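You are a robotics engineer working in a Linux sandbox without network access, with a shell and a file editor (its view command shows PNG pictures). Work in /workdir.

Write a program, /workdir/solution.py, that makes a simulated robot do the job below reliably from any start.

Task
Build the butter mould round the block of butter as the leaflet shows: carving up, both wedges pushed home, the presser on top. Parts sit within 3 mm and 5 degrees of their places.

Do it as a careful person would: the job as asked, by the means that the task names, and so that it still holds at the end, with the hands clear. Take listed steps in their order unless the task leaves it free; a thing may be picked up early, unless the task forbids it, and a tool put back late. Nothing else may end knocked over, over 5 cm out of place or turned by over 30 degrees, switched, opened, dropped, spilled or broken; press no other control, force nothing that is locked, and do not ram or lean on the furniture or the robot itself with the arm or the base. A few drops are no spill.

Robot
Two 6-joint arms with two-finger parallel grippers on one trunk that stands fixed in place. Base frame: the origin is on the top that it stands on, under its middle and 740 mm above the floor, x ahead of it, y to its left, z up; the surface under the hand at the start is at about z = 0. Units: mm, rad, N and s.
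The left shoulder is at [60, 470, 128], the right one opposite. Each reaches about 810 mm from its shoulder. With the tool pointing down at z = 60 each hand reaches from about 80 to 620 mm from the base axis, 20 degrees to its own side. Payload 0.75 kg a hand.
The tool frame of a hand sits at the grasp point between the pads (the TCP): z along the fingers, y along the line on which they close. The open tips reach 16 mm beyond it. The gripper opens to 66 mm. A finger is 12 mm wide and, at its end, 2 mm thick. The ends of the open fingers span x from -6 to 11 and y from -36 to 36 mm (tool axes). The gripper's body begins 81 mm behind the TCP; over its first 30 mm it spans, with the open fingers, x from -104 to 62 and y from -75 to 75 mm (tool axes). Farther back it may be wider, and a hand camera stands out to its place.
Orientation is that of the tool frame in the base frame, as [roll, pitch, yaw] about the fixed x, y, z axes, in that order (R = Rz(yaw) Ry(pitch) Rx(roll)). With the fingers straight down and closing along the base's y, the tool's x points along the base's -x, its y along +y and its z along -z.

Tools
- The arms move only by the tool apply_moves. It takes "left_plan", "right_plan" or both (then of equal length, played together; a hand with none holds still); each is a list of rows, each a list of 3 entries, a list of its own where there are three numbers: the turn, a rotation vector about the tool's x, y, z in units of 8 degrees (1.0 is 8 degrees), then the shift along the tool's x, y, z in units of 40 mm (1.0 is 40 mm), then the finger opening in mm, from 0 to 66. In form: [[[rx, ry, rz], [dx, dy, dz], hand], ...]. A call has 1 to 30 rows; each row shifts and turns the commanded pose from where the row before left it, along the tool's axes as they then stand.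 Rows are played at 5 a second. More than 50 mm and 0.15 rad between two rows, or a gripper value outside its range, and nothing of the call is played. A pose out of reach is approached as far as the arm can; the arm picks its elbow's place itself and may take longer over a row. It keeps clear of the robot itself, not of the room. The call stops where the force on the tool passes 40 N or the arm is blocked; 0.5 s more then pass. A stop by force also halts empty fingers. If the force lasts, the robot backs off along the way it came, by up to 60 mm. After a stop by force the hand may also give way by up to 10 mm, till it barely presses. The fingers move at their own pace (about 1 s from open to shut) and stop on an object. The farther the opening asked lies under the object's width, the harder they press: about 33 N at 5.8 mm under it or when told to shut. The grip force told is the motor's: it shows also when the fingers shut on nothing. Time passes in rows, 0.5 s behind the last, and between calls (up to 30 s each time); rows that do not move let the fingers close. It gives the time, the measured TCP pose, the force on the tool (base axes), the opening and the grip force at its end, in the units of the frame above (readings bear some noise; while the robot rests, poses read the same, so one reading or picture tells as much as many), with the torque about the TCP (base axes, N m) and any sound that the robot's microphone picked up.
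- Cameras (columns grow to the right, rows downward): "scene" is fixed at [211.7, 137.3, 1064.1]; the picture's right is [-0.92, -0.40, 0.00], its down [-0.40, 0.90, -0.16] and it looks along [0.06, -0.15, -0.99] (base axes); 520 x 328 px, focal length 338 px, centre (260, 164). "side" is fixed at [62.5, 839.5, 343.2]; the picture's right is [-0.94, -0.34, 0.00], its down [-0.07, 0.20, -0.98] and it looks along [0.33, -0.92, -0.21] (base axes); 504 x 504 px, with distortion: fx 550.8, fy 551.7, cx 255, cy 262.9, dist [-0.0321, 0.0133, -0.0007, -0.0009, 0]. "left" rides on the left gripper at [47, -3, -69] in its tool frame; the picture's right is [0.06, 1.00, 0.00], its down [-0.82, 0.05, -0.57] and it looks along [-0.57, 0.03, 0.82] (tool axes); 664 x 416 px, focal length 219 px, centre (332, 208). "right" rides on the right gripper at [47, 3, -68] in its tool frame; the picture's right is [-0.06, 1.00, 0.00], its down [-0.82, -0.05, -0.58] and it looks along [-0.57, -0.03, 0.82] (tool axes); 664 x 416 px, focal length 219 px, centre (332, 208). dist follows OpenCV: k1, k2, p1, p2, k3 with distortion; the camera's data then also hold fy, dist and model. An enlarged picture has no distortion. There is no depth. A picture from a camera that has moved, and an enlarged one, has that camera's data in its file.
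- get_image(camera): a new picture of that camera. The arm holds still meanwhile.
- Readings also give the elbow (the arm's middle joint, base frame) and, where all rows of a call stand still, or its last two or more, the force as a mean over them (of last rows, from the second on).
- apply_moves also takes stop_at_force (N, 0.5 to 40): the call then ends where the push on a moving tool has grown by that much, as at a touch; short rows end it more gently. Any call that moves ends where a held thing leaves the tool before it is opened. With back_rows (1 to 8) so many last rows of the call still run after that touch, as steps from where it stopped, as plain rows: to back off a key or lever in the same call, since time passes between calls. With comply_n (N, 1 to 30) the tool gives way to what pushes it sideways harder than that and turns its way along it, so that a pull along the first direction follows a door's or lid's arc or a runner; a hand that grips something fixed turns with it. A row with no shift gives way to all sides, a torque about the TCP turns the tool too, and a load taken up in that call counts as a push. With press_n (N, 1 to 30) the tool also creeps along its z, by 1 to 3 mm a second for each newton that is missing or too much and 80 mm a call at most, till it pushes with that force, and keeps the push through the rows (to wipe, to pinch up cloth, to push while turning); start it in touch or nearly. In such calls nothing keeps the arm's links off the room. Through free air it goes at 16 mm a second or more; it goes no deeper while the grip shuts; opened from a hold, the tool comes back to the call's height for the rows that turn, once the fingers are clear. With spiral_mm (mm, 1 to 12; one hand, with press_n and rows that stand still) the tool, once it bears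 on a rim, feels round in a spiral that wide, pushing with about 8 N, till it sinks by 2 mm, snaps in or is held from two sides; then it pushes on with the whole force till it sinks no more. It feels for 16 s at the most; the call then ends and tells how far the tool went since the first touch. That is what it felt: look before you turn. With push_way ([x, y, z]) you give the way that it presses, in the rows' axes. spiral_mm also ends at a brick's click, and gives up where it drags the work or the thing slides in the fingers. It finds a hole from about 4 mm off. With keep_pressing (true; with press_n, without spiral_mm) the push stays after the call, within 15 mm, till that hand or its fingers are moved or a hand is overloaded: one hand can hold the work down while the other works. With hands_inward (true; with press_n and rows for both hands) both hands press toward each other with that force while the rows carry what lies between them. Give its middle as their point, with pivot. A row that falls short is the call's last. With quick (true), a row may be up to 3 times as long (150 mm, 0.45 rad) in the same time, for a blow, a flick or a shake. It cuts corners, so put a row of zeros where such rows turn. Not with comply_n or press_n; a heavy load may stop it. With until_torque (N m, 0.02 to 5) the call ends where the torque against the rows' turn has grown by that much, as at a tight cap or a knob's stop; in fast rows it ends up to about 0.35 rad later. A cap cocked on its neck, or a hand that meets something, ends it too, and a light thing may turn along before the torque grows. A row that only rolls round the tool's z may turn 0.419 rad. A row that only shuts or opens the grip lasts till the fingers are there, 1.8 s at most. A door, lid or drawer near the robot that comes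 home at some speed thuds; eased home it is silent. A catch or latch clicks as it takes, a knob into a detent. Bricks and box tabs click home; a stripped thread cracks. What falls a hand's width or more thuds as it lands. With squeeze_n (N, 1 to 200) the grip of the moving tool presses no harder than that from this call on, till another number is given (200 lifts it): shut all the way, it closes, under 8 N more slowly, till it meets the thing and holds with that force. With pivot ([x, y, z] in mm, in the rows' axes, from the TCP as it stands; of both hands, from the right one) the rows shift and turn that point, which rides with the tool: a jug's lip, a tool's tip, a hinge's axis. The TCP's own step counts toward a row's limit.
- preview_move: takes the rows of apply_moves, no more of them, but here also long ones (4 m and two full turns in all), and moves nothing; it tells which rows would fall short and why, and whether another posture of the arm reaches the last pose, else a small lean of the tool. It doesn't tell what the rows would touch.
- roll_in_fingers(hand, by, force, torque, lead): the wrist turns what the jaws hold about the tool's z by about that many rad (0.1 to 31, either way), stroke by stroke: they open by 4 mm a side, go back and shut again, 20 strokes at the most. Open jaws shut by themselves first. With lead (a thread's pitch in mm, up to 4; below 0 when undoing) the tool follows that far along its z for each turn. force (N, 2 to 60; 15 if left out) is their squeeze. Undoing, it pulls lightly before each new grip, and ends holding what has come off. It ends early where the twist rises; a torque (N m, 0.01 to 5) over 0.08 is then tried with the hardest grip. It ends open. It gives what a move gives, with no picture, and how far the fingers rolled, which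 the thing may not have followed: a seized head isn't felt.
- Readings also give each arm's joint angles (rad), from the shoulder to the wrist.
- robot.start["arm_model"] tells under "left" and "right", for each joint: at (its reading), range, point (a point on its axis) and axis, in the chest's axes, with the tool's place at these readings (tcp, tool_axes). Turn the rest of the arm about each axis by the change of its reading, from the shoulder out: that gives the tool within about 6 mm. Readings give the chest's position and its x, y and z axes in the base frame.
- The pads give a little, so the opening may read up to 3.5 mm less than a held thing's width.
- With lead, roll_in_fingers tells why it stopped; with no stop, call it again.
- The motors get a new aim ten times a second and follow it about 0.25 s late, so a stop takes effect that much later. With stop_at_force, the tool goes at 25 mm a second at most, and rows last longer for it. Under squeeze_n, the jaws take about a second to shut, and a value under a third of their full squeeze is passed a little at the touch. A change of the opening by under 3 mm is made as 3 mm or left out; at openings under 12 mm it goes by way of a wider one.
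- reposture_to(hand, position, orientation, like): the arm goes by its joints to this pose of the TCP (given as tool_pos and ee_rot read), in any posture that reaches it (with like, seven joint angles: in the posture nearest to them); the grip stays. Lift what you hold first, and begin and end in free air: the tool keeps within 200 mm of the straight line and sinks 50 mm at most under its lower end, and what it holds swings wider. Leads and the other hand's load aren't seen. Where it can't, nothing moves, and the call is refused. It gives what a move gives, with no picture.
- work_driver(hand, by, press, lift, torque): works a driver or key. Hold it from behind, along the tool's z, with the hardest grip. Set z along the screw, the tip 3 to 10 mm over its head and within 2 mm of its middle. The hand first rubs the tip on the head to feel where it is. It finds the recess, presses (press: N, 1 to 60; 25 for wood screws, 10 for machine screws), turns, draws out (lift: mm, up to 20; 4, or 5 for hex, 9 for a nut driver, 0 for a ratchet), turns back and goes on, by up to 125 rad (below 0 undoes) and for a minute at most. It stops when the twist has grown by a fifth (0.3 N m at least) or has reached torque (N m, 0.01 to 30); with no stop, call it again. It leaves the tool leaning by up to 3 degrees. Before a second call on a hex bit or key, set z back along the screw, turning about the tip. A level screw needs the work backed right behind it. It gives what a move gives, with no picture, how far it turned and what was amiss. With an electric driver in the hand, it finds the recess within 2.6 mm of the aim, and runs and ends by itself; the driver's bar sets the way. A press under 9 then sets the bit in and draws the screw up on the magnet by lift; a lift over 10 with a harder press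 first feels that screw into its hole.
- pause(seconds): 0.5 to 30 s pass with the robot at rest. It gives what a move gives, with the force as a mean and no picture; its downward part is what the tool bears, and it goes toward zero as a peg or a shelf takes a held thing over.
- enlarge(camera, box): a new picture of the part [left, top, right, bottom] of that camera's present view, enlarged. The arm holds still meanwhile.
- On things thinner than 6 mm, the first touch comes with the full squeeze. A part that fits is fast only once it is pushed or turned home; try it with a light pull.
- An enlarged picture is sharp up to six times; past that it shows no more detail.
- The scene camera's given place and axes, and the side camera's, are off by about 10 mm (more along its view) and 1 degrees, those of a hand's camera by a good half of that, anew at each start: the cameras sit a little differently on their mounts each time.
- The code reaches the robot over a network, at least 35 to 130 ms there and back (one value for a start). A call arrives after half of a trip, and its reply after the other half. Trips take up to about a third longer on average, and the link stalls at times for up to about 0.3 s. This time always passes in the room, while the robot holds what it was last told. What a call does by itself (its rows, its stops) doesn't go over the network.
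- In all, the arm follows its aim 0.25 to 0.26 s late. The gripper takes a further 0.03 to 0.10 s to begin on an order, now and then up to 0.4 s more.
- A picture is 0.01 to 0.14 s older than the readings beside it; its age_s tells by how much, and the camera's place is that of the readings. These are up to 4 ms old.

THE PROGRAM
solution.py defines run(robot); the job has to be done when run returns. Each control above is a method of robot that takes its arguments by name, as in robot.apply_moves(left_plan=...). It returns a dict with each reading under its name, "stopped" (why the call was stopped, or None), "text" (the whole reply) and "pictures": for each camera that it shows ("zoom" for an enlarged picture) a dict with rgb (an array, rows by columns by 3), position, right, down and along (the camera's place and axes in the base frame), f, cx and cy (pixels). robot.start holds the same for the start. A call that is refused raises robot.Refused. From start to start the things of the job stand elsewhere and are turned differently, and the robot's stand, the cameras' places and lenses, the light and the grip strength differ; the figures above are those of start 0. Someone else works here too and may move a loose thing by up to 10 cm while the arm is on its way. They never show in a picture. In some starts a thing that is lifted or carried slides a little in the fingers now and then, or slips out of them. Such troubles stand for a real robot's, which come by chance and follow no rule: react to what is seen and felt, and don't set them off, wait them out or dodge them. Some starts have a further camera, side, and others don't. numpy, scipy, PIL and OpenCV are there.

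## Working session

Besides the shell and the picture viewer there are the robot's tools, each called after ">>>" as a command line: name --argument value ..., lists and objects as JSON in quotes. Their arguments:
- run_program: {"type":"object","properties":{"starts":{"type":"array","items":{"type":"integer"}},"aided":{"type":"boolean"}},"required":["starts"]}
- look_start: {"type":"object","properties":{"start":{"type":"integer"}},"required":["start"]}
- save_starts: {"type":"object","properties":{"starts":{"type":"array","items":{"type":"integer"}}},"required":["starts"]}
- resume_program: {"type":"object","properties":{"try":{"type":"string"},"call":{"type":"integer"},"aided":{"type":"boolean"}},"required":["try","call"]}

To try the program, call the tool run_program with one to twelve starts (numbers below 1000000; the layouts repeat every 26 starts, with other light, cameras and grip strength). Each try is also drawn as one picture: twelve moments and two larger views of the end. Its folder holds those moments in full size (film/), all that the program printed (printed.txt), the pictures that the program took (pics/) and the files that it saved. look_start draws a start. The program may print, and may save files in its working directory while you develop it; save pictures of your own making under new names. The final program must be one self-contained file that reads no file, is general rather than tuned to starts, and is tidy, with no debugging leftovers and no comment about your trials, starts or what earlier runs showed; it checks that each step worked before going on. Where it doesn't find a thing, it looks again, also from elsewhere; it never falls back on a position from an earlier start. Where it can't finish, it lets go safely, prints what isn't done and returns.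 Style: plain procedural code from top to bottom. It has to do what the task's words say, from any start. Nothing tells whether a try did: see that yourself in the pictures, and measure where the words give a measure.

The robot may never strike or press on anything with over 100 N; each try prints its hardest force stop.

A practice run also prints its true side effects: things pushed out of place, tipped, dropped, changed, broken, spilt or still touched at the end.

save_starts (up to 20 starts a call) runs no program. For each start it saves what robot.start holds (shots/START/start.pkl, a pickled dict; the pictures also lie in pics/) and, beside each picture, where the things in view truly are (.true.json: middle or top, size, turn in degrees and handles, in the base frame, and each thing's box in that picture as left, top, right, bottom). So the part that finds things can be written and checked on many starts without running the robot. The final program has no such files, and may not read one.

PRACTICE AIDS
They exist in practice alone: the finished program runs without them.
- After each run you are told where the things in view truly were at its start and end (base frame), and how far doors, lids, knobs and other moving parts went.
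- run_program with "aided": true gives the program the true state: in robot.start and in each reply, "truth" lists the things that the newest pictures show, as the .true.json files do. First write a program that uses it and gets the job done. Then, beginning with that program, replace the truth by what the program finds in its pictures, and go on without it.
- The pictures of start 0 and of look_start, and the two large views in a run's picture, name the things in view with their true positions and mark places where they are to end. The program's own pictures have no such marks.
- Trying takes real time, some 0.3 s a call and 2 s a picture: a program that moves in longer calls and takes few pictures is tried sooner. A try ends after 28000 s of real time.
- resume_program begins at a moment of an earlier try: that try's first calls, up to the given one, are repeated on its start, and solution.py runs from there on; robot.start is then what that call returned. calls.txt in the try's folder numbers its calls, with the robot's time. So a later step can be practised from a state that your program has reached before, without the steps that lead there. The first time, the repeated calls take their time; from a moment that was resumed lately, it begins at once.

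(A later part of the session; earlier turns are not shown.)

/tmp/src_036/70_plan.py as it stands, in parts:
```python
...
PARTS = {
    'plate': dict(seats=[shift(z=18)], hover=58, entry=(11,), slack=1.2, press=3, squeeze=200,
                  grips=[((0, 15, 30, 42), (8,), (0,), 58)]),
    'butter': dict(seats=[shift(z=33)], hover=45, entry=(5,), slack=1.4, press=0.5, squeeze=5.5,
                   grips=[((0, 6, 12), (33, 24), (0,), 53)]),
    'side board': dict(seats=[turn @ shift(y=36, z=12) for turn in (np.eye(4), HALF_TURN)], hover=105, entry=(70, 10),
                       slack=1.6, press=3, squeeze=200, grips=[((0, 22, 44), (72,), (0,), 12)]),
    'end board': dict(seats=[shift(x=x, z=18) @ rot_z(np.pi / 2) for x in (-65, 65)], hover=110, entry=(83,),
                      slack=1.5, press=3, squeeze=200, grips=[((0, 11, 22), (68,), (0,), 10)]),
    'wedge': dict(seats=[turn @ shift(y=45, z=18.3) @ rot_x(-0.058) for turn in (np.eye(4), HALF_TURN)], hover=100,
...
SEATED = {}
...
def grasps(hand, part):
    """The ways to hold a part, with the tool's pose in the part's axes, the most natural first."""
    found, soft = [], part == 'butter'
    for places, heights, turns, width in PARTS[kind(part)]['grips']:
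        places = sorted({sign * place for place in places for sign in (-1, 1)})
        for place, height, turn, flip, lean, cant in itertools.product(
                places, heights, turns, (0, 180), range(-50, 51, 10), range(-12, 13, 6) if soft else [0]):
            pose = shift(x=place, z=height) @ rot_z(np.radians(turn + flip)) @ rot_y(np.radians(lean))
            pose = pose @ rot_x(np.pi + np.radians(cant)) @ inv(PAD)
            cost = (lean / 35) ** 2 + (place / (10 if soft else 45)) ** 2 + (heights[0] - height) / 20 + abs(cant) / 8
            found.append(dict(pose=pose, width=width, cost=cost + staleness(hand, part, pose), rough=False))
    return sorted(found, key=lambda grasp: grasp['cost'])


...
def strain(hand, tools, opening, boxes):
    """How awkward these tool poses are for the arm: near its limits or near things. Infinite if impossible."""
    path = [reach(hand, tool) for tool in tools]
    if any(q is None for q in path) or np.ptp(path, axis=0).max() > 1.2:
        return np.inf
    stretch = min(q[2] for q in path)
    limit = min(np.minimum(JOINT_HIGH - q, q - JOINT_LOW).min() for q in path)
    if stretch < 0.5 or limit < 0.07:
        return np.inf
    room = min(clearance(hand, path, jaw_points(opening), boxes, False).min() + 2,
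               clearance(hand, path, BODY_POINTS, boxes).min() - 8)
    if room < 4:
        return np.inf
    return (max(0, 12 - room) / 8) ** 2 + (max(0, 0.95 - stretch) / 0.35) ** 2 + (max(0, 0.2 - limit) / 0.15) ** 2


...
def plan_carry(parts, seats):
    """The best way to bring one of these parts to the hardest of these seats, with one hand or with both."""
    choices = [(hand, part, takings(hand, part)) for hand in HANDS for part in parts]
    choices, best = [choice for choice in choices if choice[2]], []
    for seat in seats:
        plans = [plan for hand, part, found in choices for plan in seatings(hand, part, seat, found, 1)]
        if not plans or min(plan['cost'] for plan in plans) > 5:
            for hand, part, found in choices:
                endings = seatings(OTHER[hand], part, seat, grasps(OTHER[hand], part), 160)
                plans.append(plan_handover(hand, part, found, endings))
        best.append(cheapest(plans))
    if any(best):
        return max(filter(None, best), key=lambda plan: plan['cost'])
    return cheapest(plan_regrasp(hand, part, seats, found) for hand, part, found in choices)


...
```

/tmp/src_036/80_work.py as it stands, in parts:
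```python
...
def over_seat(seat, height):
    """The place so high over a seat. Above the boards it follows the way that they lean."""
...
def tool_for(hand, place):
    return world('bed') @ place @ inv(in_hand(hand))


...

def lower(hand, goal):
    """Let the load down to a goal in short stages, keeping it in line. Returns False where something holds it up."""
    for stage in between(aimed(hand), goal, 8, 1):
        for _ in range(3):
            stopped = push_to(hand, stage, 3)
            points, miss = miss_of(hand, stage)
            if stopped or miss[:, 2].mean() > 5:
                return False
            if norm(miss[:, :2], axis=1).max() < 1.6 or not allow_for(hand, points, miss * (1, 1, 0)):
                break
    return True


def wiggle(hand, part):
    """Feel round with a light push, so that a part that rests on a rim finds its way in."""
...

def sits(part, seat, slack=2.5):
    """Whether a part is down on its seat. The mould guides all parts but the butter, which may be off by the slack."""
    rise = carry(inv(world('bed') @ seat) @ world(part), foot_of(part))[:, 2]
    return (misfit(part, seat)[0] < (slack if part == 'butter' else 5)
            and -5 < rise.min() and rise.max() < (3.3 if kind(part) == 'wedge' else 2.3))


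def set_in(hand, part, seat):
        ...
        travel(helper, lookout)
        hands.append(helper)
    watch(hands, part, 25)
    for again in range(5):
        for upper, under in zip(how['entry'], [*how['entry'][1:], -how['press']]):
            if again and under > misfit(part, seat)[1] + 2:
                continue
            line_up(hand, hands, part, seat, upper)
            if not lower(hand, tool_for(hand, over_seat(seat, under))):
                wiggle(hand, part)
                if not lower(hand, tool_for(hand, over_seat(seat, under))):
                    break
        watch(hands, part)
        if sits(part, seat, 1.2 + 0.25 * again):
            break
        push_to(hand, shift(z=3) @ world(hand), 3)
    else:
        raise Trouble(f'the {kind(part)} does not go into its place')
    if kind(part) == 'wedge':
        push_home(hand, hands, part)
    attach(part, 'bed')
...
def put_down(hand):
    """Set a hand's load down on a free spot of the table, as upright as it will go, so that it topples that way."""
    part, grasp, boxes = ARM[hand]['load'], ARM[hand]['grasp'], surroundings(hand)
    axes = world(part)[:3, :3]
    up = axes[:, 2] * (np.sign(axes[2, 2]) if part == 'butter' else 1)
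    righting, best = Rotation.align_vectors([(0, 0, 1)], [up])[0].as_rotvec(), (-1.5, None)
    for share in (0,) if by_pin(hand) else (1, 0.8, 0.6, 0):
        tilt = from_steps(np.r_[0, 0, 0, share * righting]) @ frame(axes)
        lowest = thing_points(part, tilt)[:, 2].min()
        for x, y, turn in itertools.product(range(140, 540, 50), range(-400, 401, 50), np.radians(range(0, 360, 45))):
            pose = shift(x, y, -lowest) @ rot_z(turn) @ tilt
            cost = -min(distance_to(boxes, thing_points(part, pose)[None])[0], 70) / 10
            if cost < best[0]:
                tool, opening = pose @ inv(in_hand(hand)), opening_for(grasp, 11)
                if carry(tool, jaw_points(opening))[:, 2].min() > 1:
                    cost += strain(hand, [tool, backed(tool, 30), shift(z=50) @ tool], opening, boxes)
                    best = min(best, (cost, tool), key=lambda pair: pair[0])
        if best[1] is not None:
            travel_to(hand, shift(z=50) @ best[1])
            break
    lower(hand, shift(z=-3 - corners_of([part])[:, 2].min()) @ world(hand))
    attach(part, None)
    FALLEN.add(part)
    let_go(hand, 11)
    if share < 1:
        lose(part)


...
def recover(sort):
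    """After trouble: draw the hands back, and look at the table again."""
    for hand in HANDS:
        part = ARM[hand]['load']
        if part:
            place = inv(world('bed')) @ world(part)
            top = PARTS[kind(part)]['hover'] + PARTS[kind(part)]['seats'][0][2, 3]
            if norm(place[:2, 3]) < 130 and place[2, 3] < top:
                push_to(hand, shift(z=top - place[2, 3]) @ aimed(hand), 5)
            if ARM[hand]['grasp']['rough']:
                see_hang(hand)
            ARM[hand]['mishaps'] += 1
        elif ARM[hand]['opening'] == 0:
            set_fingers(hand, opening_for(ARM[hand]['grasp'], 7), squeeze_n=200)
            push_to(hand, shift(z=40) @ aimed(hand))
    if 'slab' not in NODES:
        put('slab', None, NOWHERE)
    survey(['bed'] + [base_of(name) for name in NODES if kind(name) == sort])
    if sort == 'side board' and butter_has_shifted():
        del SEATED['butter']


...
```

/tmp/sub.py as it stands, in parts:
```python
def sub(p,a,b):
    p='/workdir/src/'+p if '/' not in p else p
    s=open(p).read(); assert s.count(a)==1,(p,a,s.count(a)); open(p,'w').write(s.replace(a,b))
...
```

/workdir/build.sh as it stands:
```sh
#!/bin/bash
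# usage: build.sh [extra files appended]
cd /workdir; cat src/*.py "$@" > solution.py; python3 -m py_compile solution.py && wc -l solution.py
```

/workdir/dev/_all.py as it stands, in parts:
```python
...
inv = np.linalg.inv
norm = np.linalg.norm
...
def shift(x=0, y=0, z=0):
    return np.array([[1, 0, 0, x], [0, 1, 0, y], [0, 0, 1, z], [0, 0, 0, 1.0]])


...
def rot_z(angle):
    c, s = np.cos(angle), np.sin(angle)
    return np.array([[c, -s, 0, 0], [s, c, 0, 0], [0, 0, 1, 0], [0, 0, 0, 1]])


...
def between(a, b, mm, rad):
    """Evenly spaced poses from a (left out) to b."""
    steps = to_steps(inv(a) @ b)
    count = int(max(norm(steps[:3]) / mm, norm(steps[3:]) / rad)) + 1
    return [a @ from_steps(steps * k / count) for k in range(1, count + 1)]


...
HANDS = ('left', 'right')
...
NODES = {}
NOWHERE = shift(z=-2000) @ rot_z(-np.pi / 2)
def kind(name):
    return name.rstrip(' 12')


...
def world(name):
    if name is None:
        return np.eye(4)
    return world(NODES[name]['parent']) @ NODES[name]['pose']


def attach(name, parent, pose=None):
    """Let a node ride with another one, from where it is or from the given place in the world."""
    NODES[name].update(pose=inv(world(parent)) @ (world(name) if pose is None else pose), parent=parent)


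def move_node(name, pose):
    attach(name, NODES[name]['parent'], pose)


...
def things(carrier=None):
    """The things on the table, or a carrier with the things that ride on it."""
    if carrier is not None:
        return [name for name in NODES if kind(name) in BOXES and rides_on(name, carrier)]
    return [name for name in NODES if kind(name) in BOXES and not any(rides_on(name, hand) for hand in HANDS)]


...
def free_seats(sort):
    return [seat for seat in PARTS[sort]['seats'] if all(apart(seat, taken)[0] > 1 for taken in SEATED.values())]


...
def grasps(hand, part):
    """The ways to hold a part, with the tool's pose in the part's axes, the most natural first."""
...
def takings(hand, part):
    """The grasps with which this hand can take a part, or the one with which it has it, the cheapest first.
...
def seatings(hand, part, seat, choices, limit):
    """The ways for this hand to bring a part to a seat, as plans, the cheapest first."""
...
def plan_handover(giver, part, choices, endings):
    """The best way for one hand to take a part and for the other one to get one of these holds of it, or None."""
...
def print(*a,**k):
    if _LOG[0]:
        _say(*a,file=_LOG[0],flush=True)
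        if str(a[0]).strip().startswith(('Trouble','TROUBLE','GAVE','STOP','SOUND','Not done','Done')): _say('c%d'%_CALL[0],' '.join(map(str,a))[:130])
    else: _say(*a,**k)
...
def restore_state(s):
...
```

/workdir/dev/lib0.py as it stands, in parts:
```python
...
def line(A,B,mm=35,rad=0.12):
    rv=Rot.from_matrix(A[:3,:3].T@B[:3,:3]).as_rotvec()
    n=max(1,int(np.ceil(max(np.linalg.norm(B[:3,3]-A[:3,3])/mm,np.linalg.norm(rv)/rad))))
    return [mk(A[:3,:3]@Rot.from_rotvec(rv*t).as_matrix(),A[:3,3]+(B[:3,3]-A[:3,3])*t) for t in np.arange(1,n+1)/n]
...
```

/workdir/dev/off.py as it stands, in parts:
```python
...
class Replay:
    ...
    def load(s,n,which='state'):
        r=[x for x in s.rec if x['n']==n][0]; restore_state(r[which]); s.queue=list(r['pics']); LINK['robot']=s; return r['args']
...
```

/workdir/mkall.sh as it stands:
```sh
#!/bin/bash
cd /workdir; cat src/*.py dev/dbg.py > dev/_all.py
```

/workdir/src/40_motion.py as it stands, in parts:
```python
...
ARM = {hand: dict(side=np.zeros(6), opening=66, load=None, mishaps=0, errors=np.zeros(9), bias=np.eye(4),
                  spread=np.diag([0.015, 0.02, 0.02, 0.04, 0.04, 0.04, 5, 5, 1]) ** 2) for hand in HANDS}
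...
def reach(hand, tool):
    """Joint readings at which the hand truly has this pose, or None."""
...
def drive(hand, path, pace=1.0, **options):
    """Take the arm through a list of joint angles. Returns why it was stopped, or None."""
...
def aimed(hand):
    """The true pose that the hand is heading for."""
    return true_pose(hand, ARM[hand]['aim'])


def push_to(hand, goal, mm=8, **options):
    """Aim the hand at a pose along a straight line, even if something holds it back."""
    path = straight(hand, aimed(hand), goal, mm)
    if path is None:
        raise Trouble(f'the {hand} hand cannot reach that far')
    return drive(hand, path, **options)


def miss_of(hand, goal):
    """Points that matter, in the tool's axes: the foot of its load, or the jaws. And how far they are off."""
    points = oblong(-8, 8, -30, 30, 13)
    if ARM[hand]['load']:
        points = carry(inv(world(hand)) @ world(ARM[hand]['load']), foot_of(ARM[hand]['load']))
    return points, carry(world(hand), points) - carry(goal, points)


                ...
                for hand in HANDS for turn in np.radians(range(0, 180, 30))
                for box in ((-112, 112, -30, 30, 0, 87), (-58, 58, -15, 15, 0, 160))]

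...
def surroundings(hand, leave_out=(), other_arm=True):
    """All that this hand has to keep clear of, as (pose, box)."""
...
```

```bash
cd /workdir && grep -n "PLAN\|Trouble" runs/037_start182/log.txt | head -20; echo; grep -n "PLAN\|Trouble\|SHORT" runs/037_start187/log.txt | head; echo; grep -n "PLAN\|Trouble" runs/037_start194/log.txt | head -20; ls runs/038_start194 | head -3; ls runs/037_start194/*.pkl; cat dev/off.py
```

```text
2:PLAN c28 plate right 2.0 at[30. -0.  8.] z[-0.3 -0.  -0.9] x[ 0.9 -0.  -0.3] 2s
15:PLAN c69 butter left 0.6 at[-0.  0. 33.] z[ 0.3  0.  -0.9] x[-0.9 -0.  -0.3] 11s
26:PLAN c102 side board 2 left 1.5 at[ 0. -0. 72.] z[-0.3 -0.  -0.9] x[ 0.9  0.  -0.3] 2s
41:PLAN c159 side board 1 right 3.7 at[22.  0. 72.] z[-0.5 -0.  -0.9] x[ 0.9  0.  -0.5] FROM at[ 0.  0. 72.] z[ 0.5 -0.  -0.9] x[ 0.9 -0.   0.5] [200.0 0.0 110.0|-0.0 -0.0 -120.0] 6s
48:PLAN c192 side board 1 left 3.0 at[-22.   0.  72.] z[ 0.5 -0.  -0.9] x[0.9 0.  0.5] FROM at[22. -0. 73.] z[-0.5  0.  -0.9] x[ 0.9 -0.  -0.5] [200.0 0.0 110.0|-0.0 -0.0 -120.0] 0s
52:PLAN c209 side board 1 right 2.7 at[ 0.  0. 72.] z[-0.5 -0.  -0.9] x[ 0.9  0.  -0.5] FROM at[-23.   0.  71.] z[ 0.5  0.  -0.9] x[ 0.9 -0.   0.5] [200.0 0.0 110.0|-0.0 -0.0 -120.0] 1s
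56:PLAN c231 side board 1 left 3.5 at[-22.   0.  72.] z[ 0.6 -0.  -0.8] x[0.8 0.  0.6] FROM at[-1.  0. 73.] z[-0.5 -0.  -0.9] x[ 0.9  0.  -0.5] [200.0 0.0 110.0|-0.0 -0.0 -120.0] 1s
60:PLAN c247 side board 1 right 2.6 at[22.  0. 72.] z[-0.3 -0.  -0.9] x[ 0.9  0.  -0.3] FROM at[-22.  -0.  71.] z[ 0.6 -0.  -0.8] x[ 0.8 -0.   0.6] [200.0 0.0 110.0|-0.0 -0.0 -120.0] 1s
64:PLAN c265 side board 1 left 4.0 at[ 0.  0. 72.] z[ 0.8 -0.  -0.6] x[0.6 0.  0.8] FROM at[24.  0. 70.] z[-0.3  0.  -0.9] x[ 0.9 -0.  -0.3] [200.0 0.0 110.0|-0.0 -0.0 -120.0] 1s
68:PLAN c281 side board 1 right 2.6 at[22.  0. 72.] z[-0.3 -0.  -0.9] x[ 0.9  0.  -0.3] FROM at[-0.  0. 71.] z[ 0.8  0.  -0.7] x[0.6 0.  0.8] [200.0 0.0 110.0|-0.0 -0.0 -120.0] 1s
72:PLAN c299 side board 1 left 3.5 at[-22.   0.  72.] z[ 0.6 -0.  -0.8] x[0.8 0.  0.6] FROM at[22.  0. 71.] z[-0.3  0.  -0.9] x[ 0.9  0.  -0.3] [200.0 0.0 110.0|-0.0 -0.0 -120.0] 1s
76:PLAN c316 side board 1 right 2.6 at[22.  0. 72.] z[-0.3 -0.  -0.9] x[ 0.9  0.  -0.3] FROM at[-22.   0.  72.] z[ 0.6 -0.  -0.8] x[0.8 0.  0.6] [200.0 0.0 110.0|-0.0 -0.0 -120.0] 1s
80:PLAN c334 side board 1 left 3.5 at[-22.   0.  72.] z[ 0.6 -0.  -0.8] x[0.8 0.  0.6] FROM at[21.  0. 72.] z[-0.3  0.  -0.9] x[ 0.9  0.  -0.3] [200.0 0.0 110.0|-0.0 -0.0 -120.0] 1s
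84:PLAN c354 side board 1 right 2.3 at[ 0.  0. 72.] z[-0.3 -0.  -0.9] x[ 0.9  0.  -0.3] FROM at[-22.  -0.  69.] z[ 0.7 -0.  -0.8] x[0.8 0.  0.6] [200.0 0.0 110.0|-0.0 -0.0 -120.0] 2s
89:Trouble: no clear way for the left hand
97:PLAN c433 butter left 0.9 at[ 0.  0. 33.] z[ 0.3  0.  -0.9] x[-0.9  0.  -0.3] 8s
108:PLAN c475 side board 2 left 1.4 at[-22.   0.  72.] z[ 0.3  0.  -0.9] x[-0.9  0.  -0.3] 21s

5:PLAN c42 plate left 1.7 at[-30.   0.   8.] z[ 0.2 -0.  -1. ] x[ 1.  -0.   0.2] 2s
16:PLAN c74 butter left 0.3 at[ 0. -0. 33.] z[ 0. -0. -1.] x[ 1.  0. -0.] 18s
20:  SHORT 85 left  row 1 (row 1: the arm would meet the robot's body; short by 7.0 mm and 0.017 rad)
21:Trouble: the left hand met something
26:PLAN c126 butter left 0.3 at[ 0.  0. 33.] z[ 0.2  0.  -1. ] x[-1.   0.  -0.2] 7s
30:  SHORT 136 left  row 1 (row 1: the arm would meet the robot's body; short by 6.0 mm and 0.0 rad)
31:Trouble: the left hand met something
36:PLAN c188 butter left 0.9 at[-0. -0. 33.] z[ 0.3 -0.  -0.9] x[ 0.9 -0.   0.3] 8s
47:PLAN c220 side board 2 left 0.6 at[ 0. -0. 72.] z[ 0.  0. -1.] x[-1.  0. -0.] 2s
60:PLAN c271 side board 1 left 0.5 at[ 0. -0. 72.] z[-0. -0. -1.] x[1. 0. 0.] 1s

5:PLAN c42 plate left 1.7 at[-30.  -0.   8.] z[ 0.2 -0.  -1. ] x[ 1.  -0.   0.2] 4s
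24:PLAN c94 butter left 0.2 at[ 0.  0. 33.] z[-0.  0. -1.] x[-1.  0. -0.] 14s
35:PLAN c131 side board 1 left 0.9 at[ 0.  0. 72.] z[-0.2  0.  -1. ] x[-1.   0.   0.2] 2s
49:PLAN c187 side board 2 left 0.7 at[-0.  0. 72.] z[ 0. -0. -1.] x[ 1. -0.  0.] 1s
62:PLAN c238 end board 1 right 3.2 at[-22.  -0.  68.] z[-0.6 -0.  -0.8] x[ 0.8  0.  -0.6] 2s
73:Trouble: the right hand met something
74:Trouble: the right hand cannot reach that far
75:Trouble: the right hand cannot reach that far
76:Trouble: the right hand cannot reach that far
77:Trouble: the right hand cannot reach that far
78:Trouble: the right hand cannot reach that far
79:Trouble: the right hand cannot reach that far
80:Trouble: the right hand cannot reach that far
81:Trouble: the right hand cannot reach that far
82:Trouble: the right hand cannot reach that far
83:Trouble: the right hand cannot reach that far
84:Trouble: the right hand cannot reach that far
85:Trouble: the right hand cannot reach that far
86:Trouble: the right hand cannot reach that far
calls.txt
d500.jpg
d501.jpg
runs/037_start194/looks.pkl
runs/037_start194/state042.pkl
runs/037_start194/state094.pkl
runs/037_start194/state131.pkl
runs/037_start194/state187.pkl
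runs/037_start194/state238.pkl
runs/037_start194/state278.pkl
# offline helpers: exec the current modules
import glob,pickle,sys,time
exec(open('/workdir/dev/_all.py').read())
def load_survey(s):
    d=pickle.load(open(glob.glob(f'/workdir/runs/015_start{s}/survey.pkl')[0],'rb')); return d
def mosaic(cam,whole,tiles,n):
    v=view_of(cam,whole)
    if not tiles: return v
    v=dict(v,f=v['f']*n,centre=v['centre']*n,rgb=cv2.resize(v['rgb'],None,fx=n,fy=n))
    for t in tiles:
        t=view_of(cam,t); s=v['f']/t['f']; o=v['centre']-0.5-s*(t['centre']-0.5)
        cv2.warpAffine(t['rgb'],np.array([[s,0,o[0]],[0,s,o[1]]]),v['rgb'].shape[1::-1],v['rgb'],borderMode=cv2.BORDER_TRANSPARENT)
    return v
def restore(shot):
    NODES.clear()
    for h in HANDS: ARM[h].update(shot['ARM'][h])
    for n,(p,T) in shot['poses'].items():
        put(n,p,T,GRIPPER if n in HANDS else FINGER if n.endswith('finger 1') else mirrored(FINGER,1,-1)[len(FINGER):] if n.endswith('finger 2') else None)
STARTS=[0,27,2,29,4,31,6,33,8,35,11,38]
def uniq(truth):
    out=[]
    for t in truth:
        if not any(u['name']==t['name'] and norm(np.array(u['centre'])-t['centre'])<8 for u in out): out.append(t)
    return out
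import json
from PIL import Image
class Replay:
    """fake robot that hands out the recorded pictures of one look"""
    def __init__(s,run):
        s.run=f'/workdir/runs/{run}'; s.rec=pickle.load(open(s.run+'/looks.pkl','rb')); s.index={}
        for f in sorted(glob.glob(s.run+'/pics/*.json')):
            if 'true' in f: continue
            d=json.load(open(f))
            if 'position' in d and 'age_s' in d: s.index[s.key(d)]=f[:-4]+'png'
        s.start={'pictures':{}}
        for c in('left','right','scene'):
            d=json.load(open(f'{s.run}/pics/000_{c}.json')); d={k:np.array(v) if isinstance(v,list) else v for k,v in d.items()}
            s.start['pictures'][c]=dict(d,rgb=np.array(Image.open(f'{s.run}/pics/000_{c}.png').convert('RGB')))
        WHOLE.update({h:view_of(h,s.start['pictures'][h]) for h in HANDS})
    def key(s,d): return tuple(np.round(np.r_[d['position'],d['f'],d['cx'],d['cy'],1000*d['age_s']],1))
    def pic(s,d): return dict(d,rgb=np.array(Image.open(s.index[s.key(d)]).convert('RGB')))
    def enlarge(s,camera,box): return {'pictures':{'zoom':s.pic(s.queue.pop(0))}}
    def get_image(s,camera): return {'pictures':{camera:s.pic(s.queue.pop(0))}}
    def load(s,n,which='state'):
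        r=[x for x in s.rec if x['n']==n][0]; restore_state(r[which]); s.queue=list(r['pics']); LINK['robot']=s; return r['args']
    def look(s,n,which='state'):
        a=s.load(n,which); _N[0]=n; return look(*a)
```

```bash
cd /workdir && awk '/PLAN.*end board/{c++} c>=1' runs/037_start194/log.txt | cut -c1-220 | head -90
```

```text
PLAN c238 end board 1 right 3.2 at[-22.  -0.  68.] z[-0.6 -0.  -0.8] x[ 0.8  0.  -0.6] 2s
  look033 c243  0.92 v0.92 r[0.3 0.4 -0.2|-0.1 -0.2 0.0] go
  look034 c246  0.94 v0.89 go 1.6-0 0.6+0
  look035 c249  0.93 v0.84 go 2.5-1 1.2+1
  look036 c259  0.84 v0.95,0.91 r[0.4 -0.9 0.4|0.0 -0.1 -0.0] l[0.9 -0.9 0.2|0.1 0.0 0.1] g[0.9 0.1 1.0|0.0 -3.3 0.2] go 2.2+1 1.1-0 2.5-4
  look037 c262  0.86 v0.96,0.94 go 0.9-0
      misfit 0.9 0.6 [0.9 0.1 0.5|0.0 0.1 -0.1]
    WIGGLE [5.  7.2 0.9]
  look038 c273  0.82 v0.94,0.95 go 1.7+1 1.7+0 1.1+0 1.9+5 0.4+1 1.5+4 0.1+0 1.0+6
      misfit 2.1 46.1 [-1.7 1.0 45.8|0.7 0.5 0.3]
      misfit 1.8 49.1 [-0.5 1.7 48.9|0.9 0.2 0.2]
Trouble: the right hand met something
Trouble: the right hand cannot reach that far
Trouble: the right hand cannot reach that far
Trouble: the right hand cannot reach that far
Trouble: the right hand cannot reach that far
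Trouble: the right hand cannot reach that far
Trouble: the right hand cannot reach that far
Trouble: the right hand cannot reach that far
Trouble: the right hand cannot reach that far
Trouble: the right hand cannot reach that far
Trouble: the right hand cannot reach that far
Trouble: the right hand cannot reach that far
Trouble: the right hand cannot reach that far
Trouble: the right hand cannot reach that far
Not done: end board, wedge, tie bar, presser
```

```bash
cd /workdir && cat > /tmp/e7.py <<'EOF'
exec(open('/tmp/sub.py').read())
sub('70_plan.py',"grips=[((0, 22, 44), (72,), (0,), 12)]","grips=[((0, 22, 44), (72, 76), (0,), 12)]")
sub('70_plan.py',"""            cost = (lean / 35) ** 2 + (place / (10 if soft else 45)) ** 2 + (heights[0] - height) / 20 + abs(cant) / 8
""","""            cost = (lean / 35) ** 2 + (place / (10 if soft else 45)) ** 2
            cost += abs(heights[0] - height) / 20 + abs(cant) / 8
""")
sub('70_plan.py',"""    if room < 4:
        return np.inf
    return (max(0, 12 - room) / 8) ** 2 + (max(0, 0.95 - stretch) / 0.35) ** 2 + (max(0, 0.2 - limit) / 0.15) ** 2
""","""    if room < 2:
        return np.inf
    shortfalls = np.array([(12 - room) / 8, (4 - room) / 0.7, (0.95 - stretch) / 0.28, (0.2 - limit) / 0.15])
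    return np.sum(np.maximum(shortfalls, 0) ** 2)
""")
sub('70_plan.py',"min(plan['cost'] for plan in plans) > 5:","min(plan['cost'] for plan in plans) > 3.5:")
sub('40_motion.py',"((-112, 112, -30, 30, 0, 87), (-58, 58, -15, 15, 0, 160))","((-120, 120, -32, 32, 0, 92), (-58, 58, -15, 15, 0, 160))")
sub('80_work.py','''def lower(hand, goal):
    """Let the load down to a goal in short stages, keeping it in line. Returns False where something holds it up."""
''','''def lower(hand, goal, lag=5):
    """Let the load down to a goal in short stages, keeping it in line. Returns False where it lags by so many mm."""
''')
sub('80_work.py',"miss[:, 2].mean() > 5:","miss[:, 2].mean() > lag:")
sub('80_work.py','''def sits(part, seat''','''def work_down(hand, part, goal):
    """Lower a part to a goal. Where it rests on a rim or sticks, wiggle it for as long as that gets it further."""
    heights = []
    while not lower(hand, goal, 5 if len(heights) < 2 else 9):
        if heights and world(hand)[2, 3] > heights[-1] - 3:
            return False
        heights.append(world(hand)[2, 3])
        wiggle(hand, part)
    return True


def lift_out(hand):
    """Draw a hand's load straight up out of the mould, as far as the arm reaches."""
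    part = ARM[hand]['load']
    place, how = inv(world('bed')) @ world(part), PARTS[kind(part)]
    rise = how['seats'][0][2, 3] + how['hover'] - place[2, 3]
    if norm(place[:2, 3]) < 130 and rise > 0:
        path = (reach(hand, tool) for tool in between(world(hand), shift(z=rise) @ world(hand), 5, 1))
        drive(hand, list(itertools.takewhile(lambda q: q is not None, path)))


def sits(part, seat''')
sub('80_work.py','''            if not lower(hand, tool_for(hand, over_seat(seat, under))):
                wiggle(hand, part)
                if not lower(hand, tool_for(hand, over_seat(seat, under))):
                    break
''','''            if not work_down(hand, part, tool_for(hand, over_seat(seat, under))):
                break
''')
sub('80_work.py','''        part = ARM[hand]['load']
        if part:
            place = inv(world('bed')) @ world(part)
            top = PARTS[kind(part)]['hover'] + PARTS[kind(part)]['seats'][0][2, 3]
            if norm(place[:2, 3]) < 130 and place[2, 3] < top:
                push_to(hand, shift(z=top - place[2, 3]) @ aimed(hand), 5)
''','''        if ARM[hand]['load']:
            lift_out(hand)
''')
sub('80_work.py','''    part, grasp, boxes = ARM[hand]['load'], ARM[hand]['grasp'], surroundings(hand)
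    axes =''','''    lift_out(hand)
    part, grasp, boxes = ARM[hand]['load'], ARM[hand]['grasp'], surroundings(hand)
    axes =''')
EOF
python3 /tmp/e7.py && ./mkall.sh && time python3 /tmp/p1.py 037_start182:159 037_start187:74 037_start194:238 037_start194:42
```

```text
037_start182:159 ['side board 1'] [('left', 206), ('right', 0)]
PLAN c0 side board 1 left 1.2 at[-22.   0.  76.] z[ 0.3  0.  -0.9] x[-0.9  0.  -0.3] 1s
   seat True
037_start187:74 ['butter'] [('left', 408), ('right', 0)]
PLAN c0 butter left 0.4 at[ 0. -0. 33.] z[ 0.2 -0.  -1. ] x[1.  0.  0.2] 6s
   seat True
037_start194:238 ['end board 1', 'end board 2'] [('left', 0), ('left', 0), ('right', 70), ('right', 47)]
PLAN c0 end board 1 right 3.5 at[-22.  -0.  68.] z[-0.6 -0.  -0.8] x[ 0.8  0.  -0.6] 2s
   seat True
037_start194:42 ['plate'] [('left', 138), ('right', 0)]
PLAN c0 plate left 1.7 at[-30.  -0.   8.] z[ 0.2 -0.  -1. ] x[ 1.  -0.   0.2] 2s
   seat True
real	0m21.200s
user	0m21.186s
sys	0m0.073s
```

```bash
cd /workdir && python3 /tmp/p3.py 037_start194:238 | cut -c1-170; cat > /tmp/p4.py <<'EOF'
exec(open('/workdir/dev/off.py').read())
VERB[0]=0
restore_state(pickle.load(open('/workdir/runs/037_start194/state238.pkl','rb')))
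for seat in free_seats('end board'):
    found=takings('right','end board 1')
    print('direct',[round(p['cost'],1) for p in seatings('right','end board 1',seat,found,1)], 'taking',found[0]['cost'])
    e=seatings('left','end board 1',seat,grasps('left','end board 1'),160)
    p=plan_handover('right','end board 1',found,e); print('hand',p and p['cost'])
EOF
python3 /tmp/p4.py
```

```text
end board 1 {'left': (array([ 1.5,  0.2, -0.1, -5.8, -1.1,  0. ]), array([-3.2,  0.2,  0. ])), 'right': (array([-0.5, -0.3,  0.3,  2.2, -1.1, -2.1]), array([ 0.1,  3.6, -
seat [336.2 94.2 18.0|-0.0 0.0 68.6]
left 172 76
   0.3 at[ 0.  0. 68.] z[ 0. -0. -1.] x[1. 0. 0.] jaw 8.0 body 50.1 q2 1.08 lim 0.47 ptp 0.35
   0.3 at[ 0.  0. 68.] z[ 0.  0. -1.] x[-1.  0.  0.] jaw 8.0 body 50.1 q2 1.08 lim 0.47 ptp 0.35
   0.3 at[ 0.  0. 68.] z[ 0. -0. -1.] x[1. 0. 0.] jaw 8.0 body 50.0 q2 1.11 lim 0.48 ptp 0.35
   0.3 at[ 0.  0. 68.] z[ 0.  0. -1.] x[-1.  0.  0.] jaw 8.0 body 50.0 q2 1.11 lim 0.48 ptp 0.35
   0.3 at[-11.   0.  68.] z[ 0.  0. -1.] x[-1.  0.  0.] jaw 8.0 body 50.4 q2 1.07 lim 0.47 ptp 0.35
   0.3 at[11.  0. 68.] z[ 0. -0. -1.] x[1. 0. 0.] jaw 8.0 body 50.4 q2 1.07 lim 0.47 ptp 0.35
right 28 6
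   2.1 at[ 0.  0. 68.] z[-0.5 -0.  -0.9] x[ 0.9  0.  -0.5] jaw 3.9 body 37.5 q2 0.79 lim 0.49 ptp 0.39
   2.1 at[ 0.  0. 68.] z[ 0.5  0.  -0.9] x[-0.9  0.  -0.5] jaw 3.9 body 37.5 q2 0.79 lim 0.49 ptp 0.39
   2.4 at[-11.   0.  68.] z[-0.5 -0.  -0.9] x[ 0.9  0.  -0.5] jaw 5.9 body 29.7 q2 0.66 lim 0.36 ptp 0.44
   2.4 at[11.  0. 68.] z[ 0.5  0.  -0.9] x[-0.9  0.  -0.5] jaw 5.9 body 29.7 q2 0.66 lim 0.36 ptp 0.44
   2.5 at[22.  0. 68.] z[ 0.6  0.  -0.8] x[-0.8  0.  -0.6] jaw 4.1 body 19.0 q2 0.95 lim 0.31 ptp 0.35
   2.5 at[-22.   0.  68.] z[-0.6 -0.  -0.8] x[ 0.8  0.  -0.6] jaw 4.1 body 19.0 q2 0.95 lim 0.31 ptp 0.35
seat [457.3 46.9 18.0|-0.0 0.0 68.6]
left 54 2
   3.9 at[-22.   0.  68.] z[-0.6 -0.  -0.8] x[ 0.8  0.  -0.6] jaw 4.0 body 18.4 q2 0.62 lim 0.32 ptp 0.37
   3.9 at[22.  0. 68.] z[ 0.6  0.  -0.8] x[-0.8  0.  -0.6] jaw 4.0 body 18.4 q2 0.62 lim 0.32 ptp 0.37
   inf at[-22.   0.  68.] z[ 0.8 -0.  -0.6] x[0.6 0.  0.8] jaw -2.5 body 23.8 q2 0.91 lim 0.45 ptp 0.25
   inf at[22.  0. 68.] z[-0.8  0.  -0.6] x[-0.6  0.   0.8] jaw -2.5 body 23.8 q2 0.91 lim 0.45 ptp 0.25
   inf at[-11.   0.  68.] z[ 0.8 -0.  -0.6] x[0.6 0.  0.8] jaw -3.2 body 27.3 q2 0.90 lim 0.44 ptp 0.25
   inf at[11.  0. 68.] z[-0.8  0.  -0.6] x[-0.6  0.   0.8] jaw -3.2 body 27.3 q2 0.90 lim 0.44 ptp 0.25
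right 50 2
   3.5 at[-22.   0.  68.] z[-0.6 -0.  -0.8] x[ 0.8  0.  -0.6] jaw 4.1 body 19.0 q2 0.66 lim 0.36 ptp 0.45
   3.5 at[22.  0. 68.] z[ 0.6  0.  -0.8] x[-0.8  0.  -0.6] jaw 4.1 body 19.0 q2 0.66 lim 0.36 ptp 0.45
   inf at[22.  0. 68.] z[-0.8  0.  -0.6] x[-0.6  0.   0.8] jaw -2.9 body 26.0 q2 1.32 lim 0.12 ptp 0.42
   inf at[-22.   0.  68.] z[ 0.8 -0.  -0.6] x[0.6 0.  0.8] jaw -2.9 body 26.0 q2 1.32 lim 0.12 ptp 0.42
   inf at[-22.   0.  68.] z[ 0.8  0.  -0.6] x[-0.6  0.  -0.8] jaw -1.6 body 36.5 q2 1.28 lim 0.13 ptp 0.40
   inf at[22.  0. 68.] z[-0.8 -0.  -0.6] x[ 0.6  0.  -0.8] jaw -1.6 body 36.5 q2 1.28 lim 0.13 ptp 0.40
direct [np.float64(2.1)] taking 0.0
hand 4.687264538459566
direct [np.float64(3.5)] taking 0.0
hand None
```

```bash
cd /workdir && python3 - <<'EOF'
import json,glob
for s in range(13):
    t=json.load(open(glob.glob(f'shots/{s}/pics/*scene*.true.json')[0]))
    t=t if isinstance(t,list) else t.get('things',t)
    print(s,[(x['name'][:9],[round(v) for v in x['centre'][:2]],round(x['yaw'])) for x in t if x['name'] in('butter mould bed','block of cold butter','presser','carved wheat plate')])
EOF
```

```text
0 [('butter mo', [389, -16], -59), ('carved wh', [198, 61], -96), ('block of ', [175, 280], -65), ('presser', [225, -98], 84)]
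1 [('butter mo', [364, 99], 127), ('carved wh', [205, 294], -8), ('block of ', [216, 530], -80), ('presser', [127, 171], -101)]
2 [('butter mo', [316, -48], -88), ('carved wh', [126, 22], -72), ('block of ', [249, 391], 46), ('presser', [171, -216], -95)]
3 [('butter mo', [394, -76], 172), ('carved wh', [143, -14], 118), ('block of ', [182, 284], -130), ('presser', [336, -455], 168)]
4 [('butter mo', [220, -32], -172), ('carved wh', [224, 122], 175), ('block of ', [252, 345], -174), ('presser', [446, -91], 40)]
5 [('butter mo', [257, 56], -78), ('carved wh', [240, 285], 49), ('block of ', [226, 490], -132), ('presser', [283, -308], 97)]
6 [('butter mo', [169, -33], -99), ('carved wh', [247, 159], -91), ('block of ', [238, 418], -165), ('presser', [229, -271], 66)]
7 [('butter mo', [365, -117], 142), ('carved wh', [135, 73], 28), ('block of ', [188, 318], 58), ('presser', [216, -537], 47)]
8 [('butter mo', [352, 12], 90), ('carved wh', [280, 217], -79), ('block of ', [297, 485], -42), ('presser', [117, -103], 30)]
9 [('butter mo', [387, -50], -1), ('carved wh', [150, 98], -144), ('block of ', [208, 402], 101), ('presser', [348, -205], -78)]
10 [('butter mo', [269, 44], -7), ('carved wh', [263, 202], -21), ('block of ', [237, 425], -87), ('presser', [231, -86], 9)]
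11 [('butter mo', [294, 84], 56), ('carved wh', [281, 315], -147), ('block of ', [231, 438], 175), ('presser', [113, -233], 118)]
12 [('butter mo', [392, 65], 158), ('carved wh', [163, 267], -145), ('block of ', [251, 543], 106), ('presser', [290, -136], -150)]
```

```bash
cd /workdir && cat > /tmp/e8.py <<'EOF'
exec(open('/tmp/sub.py').read())
sub('70_plan.py',"grips=[((0, 11, 22), (68,), (0,), 10)]","grips=[((0, 11, 22), (68, 72), (0,), 10)]")
EOF
python3 /tmp/e8.py; ./mkall.sh; cat > /tmp/mc.py <<'EOF'
exec(open('/workdir/dev/off.py').read())
VERB[0]=0
S=pickle.load(open('/workdir/runs/037_start194/state042.pkl','rb'))
ys=[int(a) for a in sys.argv[1:]]
for x in (150,400,430):
  for y in ys:
    for yaw in (0,45,90,135):
        restore_state(S)
        for h in HANDS: ARM[h]['errors']=np.zeros(9); ARM[h]['bias']=np.eye(4)
        for n in things():
            if NODES[n]['parent'] is None: move_node(n,NOWHERE)
        move_node('bed',shift(x,y)@rot_z(np.radians(yaw)))
        out=[]
        for sort in PARTS:
            names=[n for n in NODES if kind(n)==sort]
            for part,seat in zip(names,PARTS[sort]['seats']):
                if sort=='butter':
                    gs={h:[g for g in grasps(h,part) if g['cost']<2.2] for h in HANDS}
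                else: gs={h:grasps(h,part) for h in HANDS}
                c=[min([p['cost'] for p in seatings(h,part,seat,gs[h],1)],default=99) for h in HANDS]
                out.append('%s %.1f'%(sort[:3],min(c)))
                attach(part,'bed',world('bed')@seat); SEATED[part]=seat
        print(x,y,yaw,' '.join(out),flush=True)
EOF
(python3 /tmp/mc.py 0 > /tmp/mc0.txt &  python3 /tmp/mc.py 90 > /tmp/mc1.txt; wait); cat /tmp/mc0.txt /tmp/mc1.txt
```

```text
150 0 0 pla 1.1 but 0.0 sid 0.3 sid 0.3 end 99.0 end 0.2 wed 0.2 wed 0.2 tie 1.7 tie 0.4 pre 0.0
150 0 45 pla 1.1 but 0.0 sid 0.3 sid 0.3 end 0.2 end 0.2 wed 0.3 wed 0.2 tie 0.4 tie 0.4 pre 0.0
150 0 90 pla 1.2 but 0.0 sid 0.6 sid 0.3 end 0.2 end 0.2 wed 0.4 wed 0.3 tie 0.4 tie 0.4 pre 0.0
150 0 135 pla 1.1 but 0.0 sid 0.3 sid 0.3 end 0.2 end 0.2 wed 0.3 wed 0.2 tie 0.4 tie 0.4 pre 0.0
400 0 0 pla 1.1 but 0.4 sid 0.8 sid 0.8 end 0.6 end 3.5 wed 0.4 wed 0.4 tie 0.6 tie 2.0 pre 0.4
400 0 45 pla 1.4 but 0.3 sid 1.0 sid 0.8 end 0.8 end 0.7 wed 0.2 wed 1.0 tie 0.4 tie 0.8 pre 0.4
400 0 90 pla 1.1 but 0.3 sid 0.7 sid 1.4 end 0.5 end 0.5 wed 0.7 wed 2.1 tie 0.4 tie 0.4 pre 0.4
400 0 135 pla 1.4 but 0.3 sid 1.0 sid 0.8 end 0.7 end 0.8 wed 0.2 wed 1.0 tie 0.8 tie 0.4 pre 0.4
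430 0 0 pla 1.4 but 0.8 sid 1.2 sid 1.2 end 0.7 end 99.0 wed 0.4 wed 0.4 tie 0.6 tie 2.6 pre 0.7
430 0 45 pla 1.4 but 0.3 sid 1.2 sid 1.0 end 1.4 end 1.1 wed 0.4 wed 1.4 tie 0.4 tie 1.0 pre 0.7
430 0 90 pla 1.1 but 0.4 sid 1.0 sid 1.9 end 0.7 end 0.7 wed 0.8 wed 2.8 tie 0.6 tie 0.6 pre 0.7
430 0 135 pla 1.4 but 0.3 sid 1.2 sid 1.0 end 1.1 end 1.4 wed 0.4 wed 1.4 tie 1.0 tie 0.4 pre 0.7
150 90 0 pla 1.1 but 0.0 sid 0.3 sid 0.3 end 0.2 end 0.2 wed 0.2 wed 0.2 tie 0.4 tie 0.4 pre 0.0
150 90 45 pla 1.1 but 0.0 sid 0.3 sid 0.3 end 0.3 end 0.2 wed 0.2 wed 0.2 tie 0.7 tie 0.4 pre 0.0
150 90 90 pla 1.1 but 0.0 sid 0.3 sid 0.3 end 0.2 end 0.2 wed 0.2 wed 0.2 tie 0.4 tie 0.4 pre 0.0
150 90 135 pla 1.1 but 0.0 sid 0.3 sid 0.3 end 0.2 end 0.2 wed 0.2 wed 0.2 tie 0.4 tie 0.4 pre 0.0
400 90 0 pla 1.1 but 0.0 sid 0.3 sid 0.7 end 0.2 end 0.9 wed 0.2 wed 0.7 tie 0.4 tie 1.0 pre 0.1
400 90 45 pla 1.1 but 0.0 sid 0.3 sid 1.8 end 0.3 end 0.3 wed 0.2 wed 0.8 tie 0.5 tie 0.4 pre 0.1
400 90 90 pla 1.1 but 0.0 sid 0.3 sid 0.6 end 1.1 end 0.2 wed 0.2 wed 0.7 tie 1.1 tie 0.4 pre 0.1
400 90 135 pla 1.4 but 0.0 sid 0.4 sid 0.4 end 2.9 end 0.2 wed 0.5 wed 0.5 tie 1.6 tie 0.4 pre 0.1
430 90 0 pla 1.1 but 0.0 sid 0.4 sid 0.8 end 0.2 end 1.5 wed 0.2 wed 1.0 tie 0.4 tie 1.4 pre 0.1
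430 90 45 pla 1.1 but 0.0 sid 0.3 sid 2.1 end 0.5 end 0.4 wed 0.2 wed 1.0 tie 0.6 tie 0.6 pre 0.1
430 90 90 pla 1.1 but 0.0 sid 0.4 sid 0.8 end 1.7 end 0.2 wed 0.2 wed 1.0 tie 1.5 tie 0.4 pre 0.1
430 90 135 pla 1.4 but 0.0 sid 0.4 sid 0.4 end 4.7 end 0.2 wed 0.7 wed 0.7 tie 1.9 tie 0.4 pre 0.1
```

```bash
cd /workdir && ./build.sh dev/dbg.py
```

```text
2207 solution.py
```

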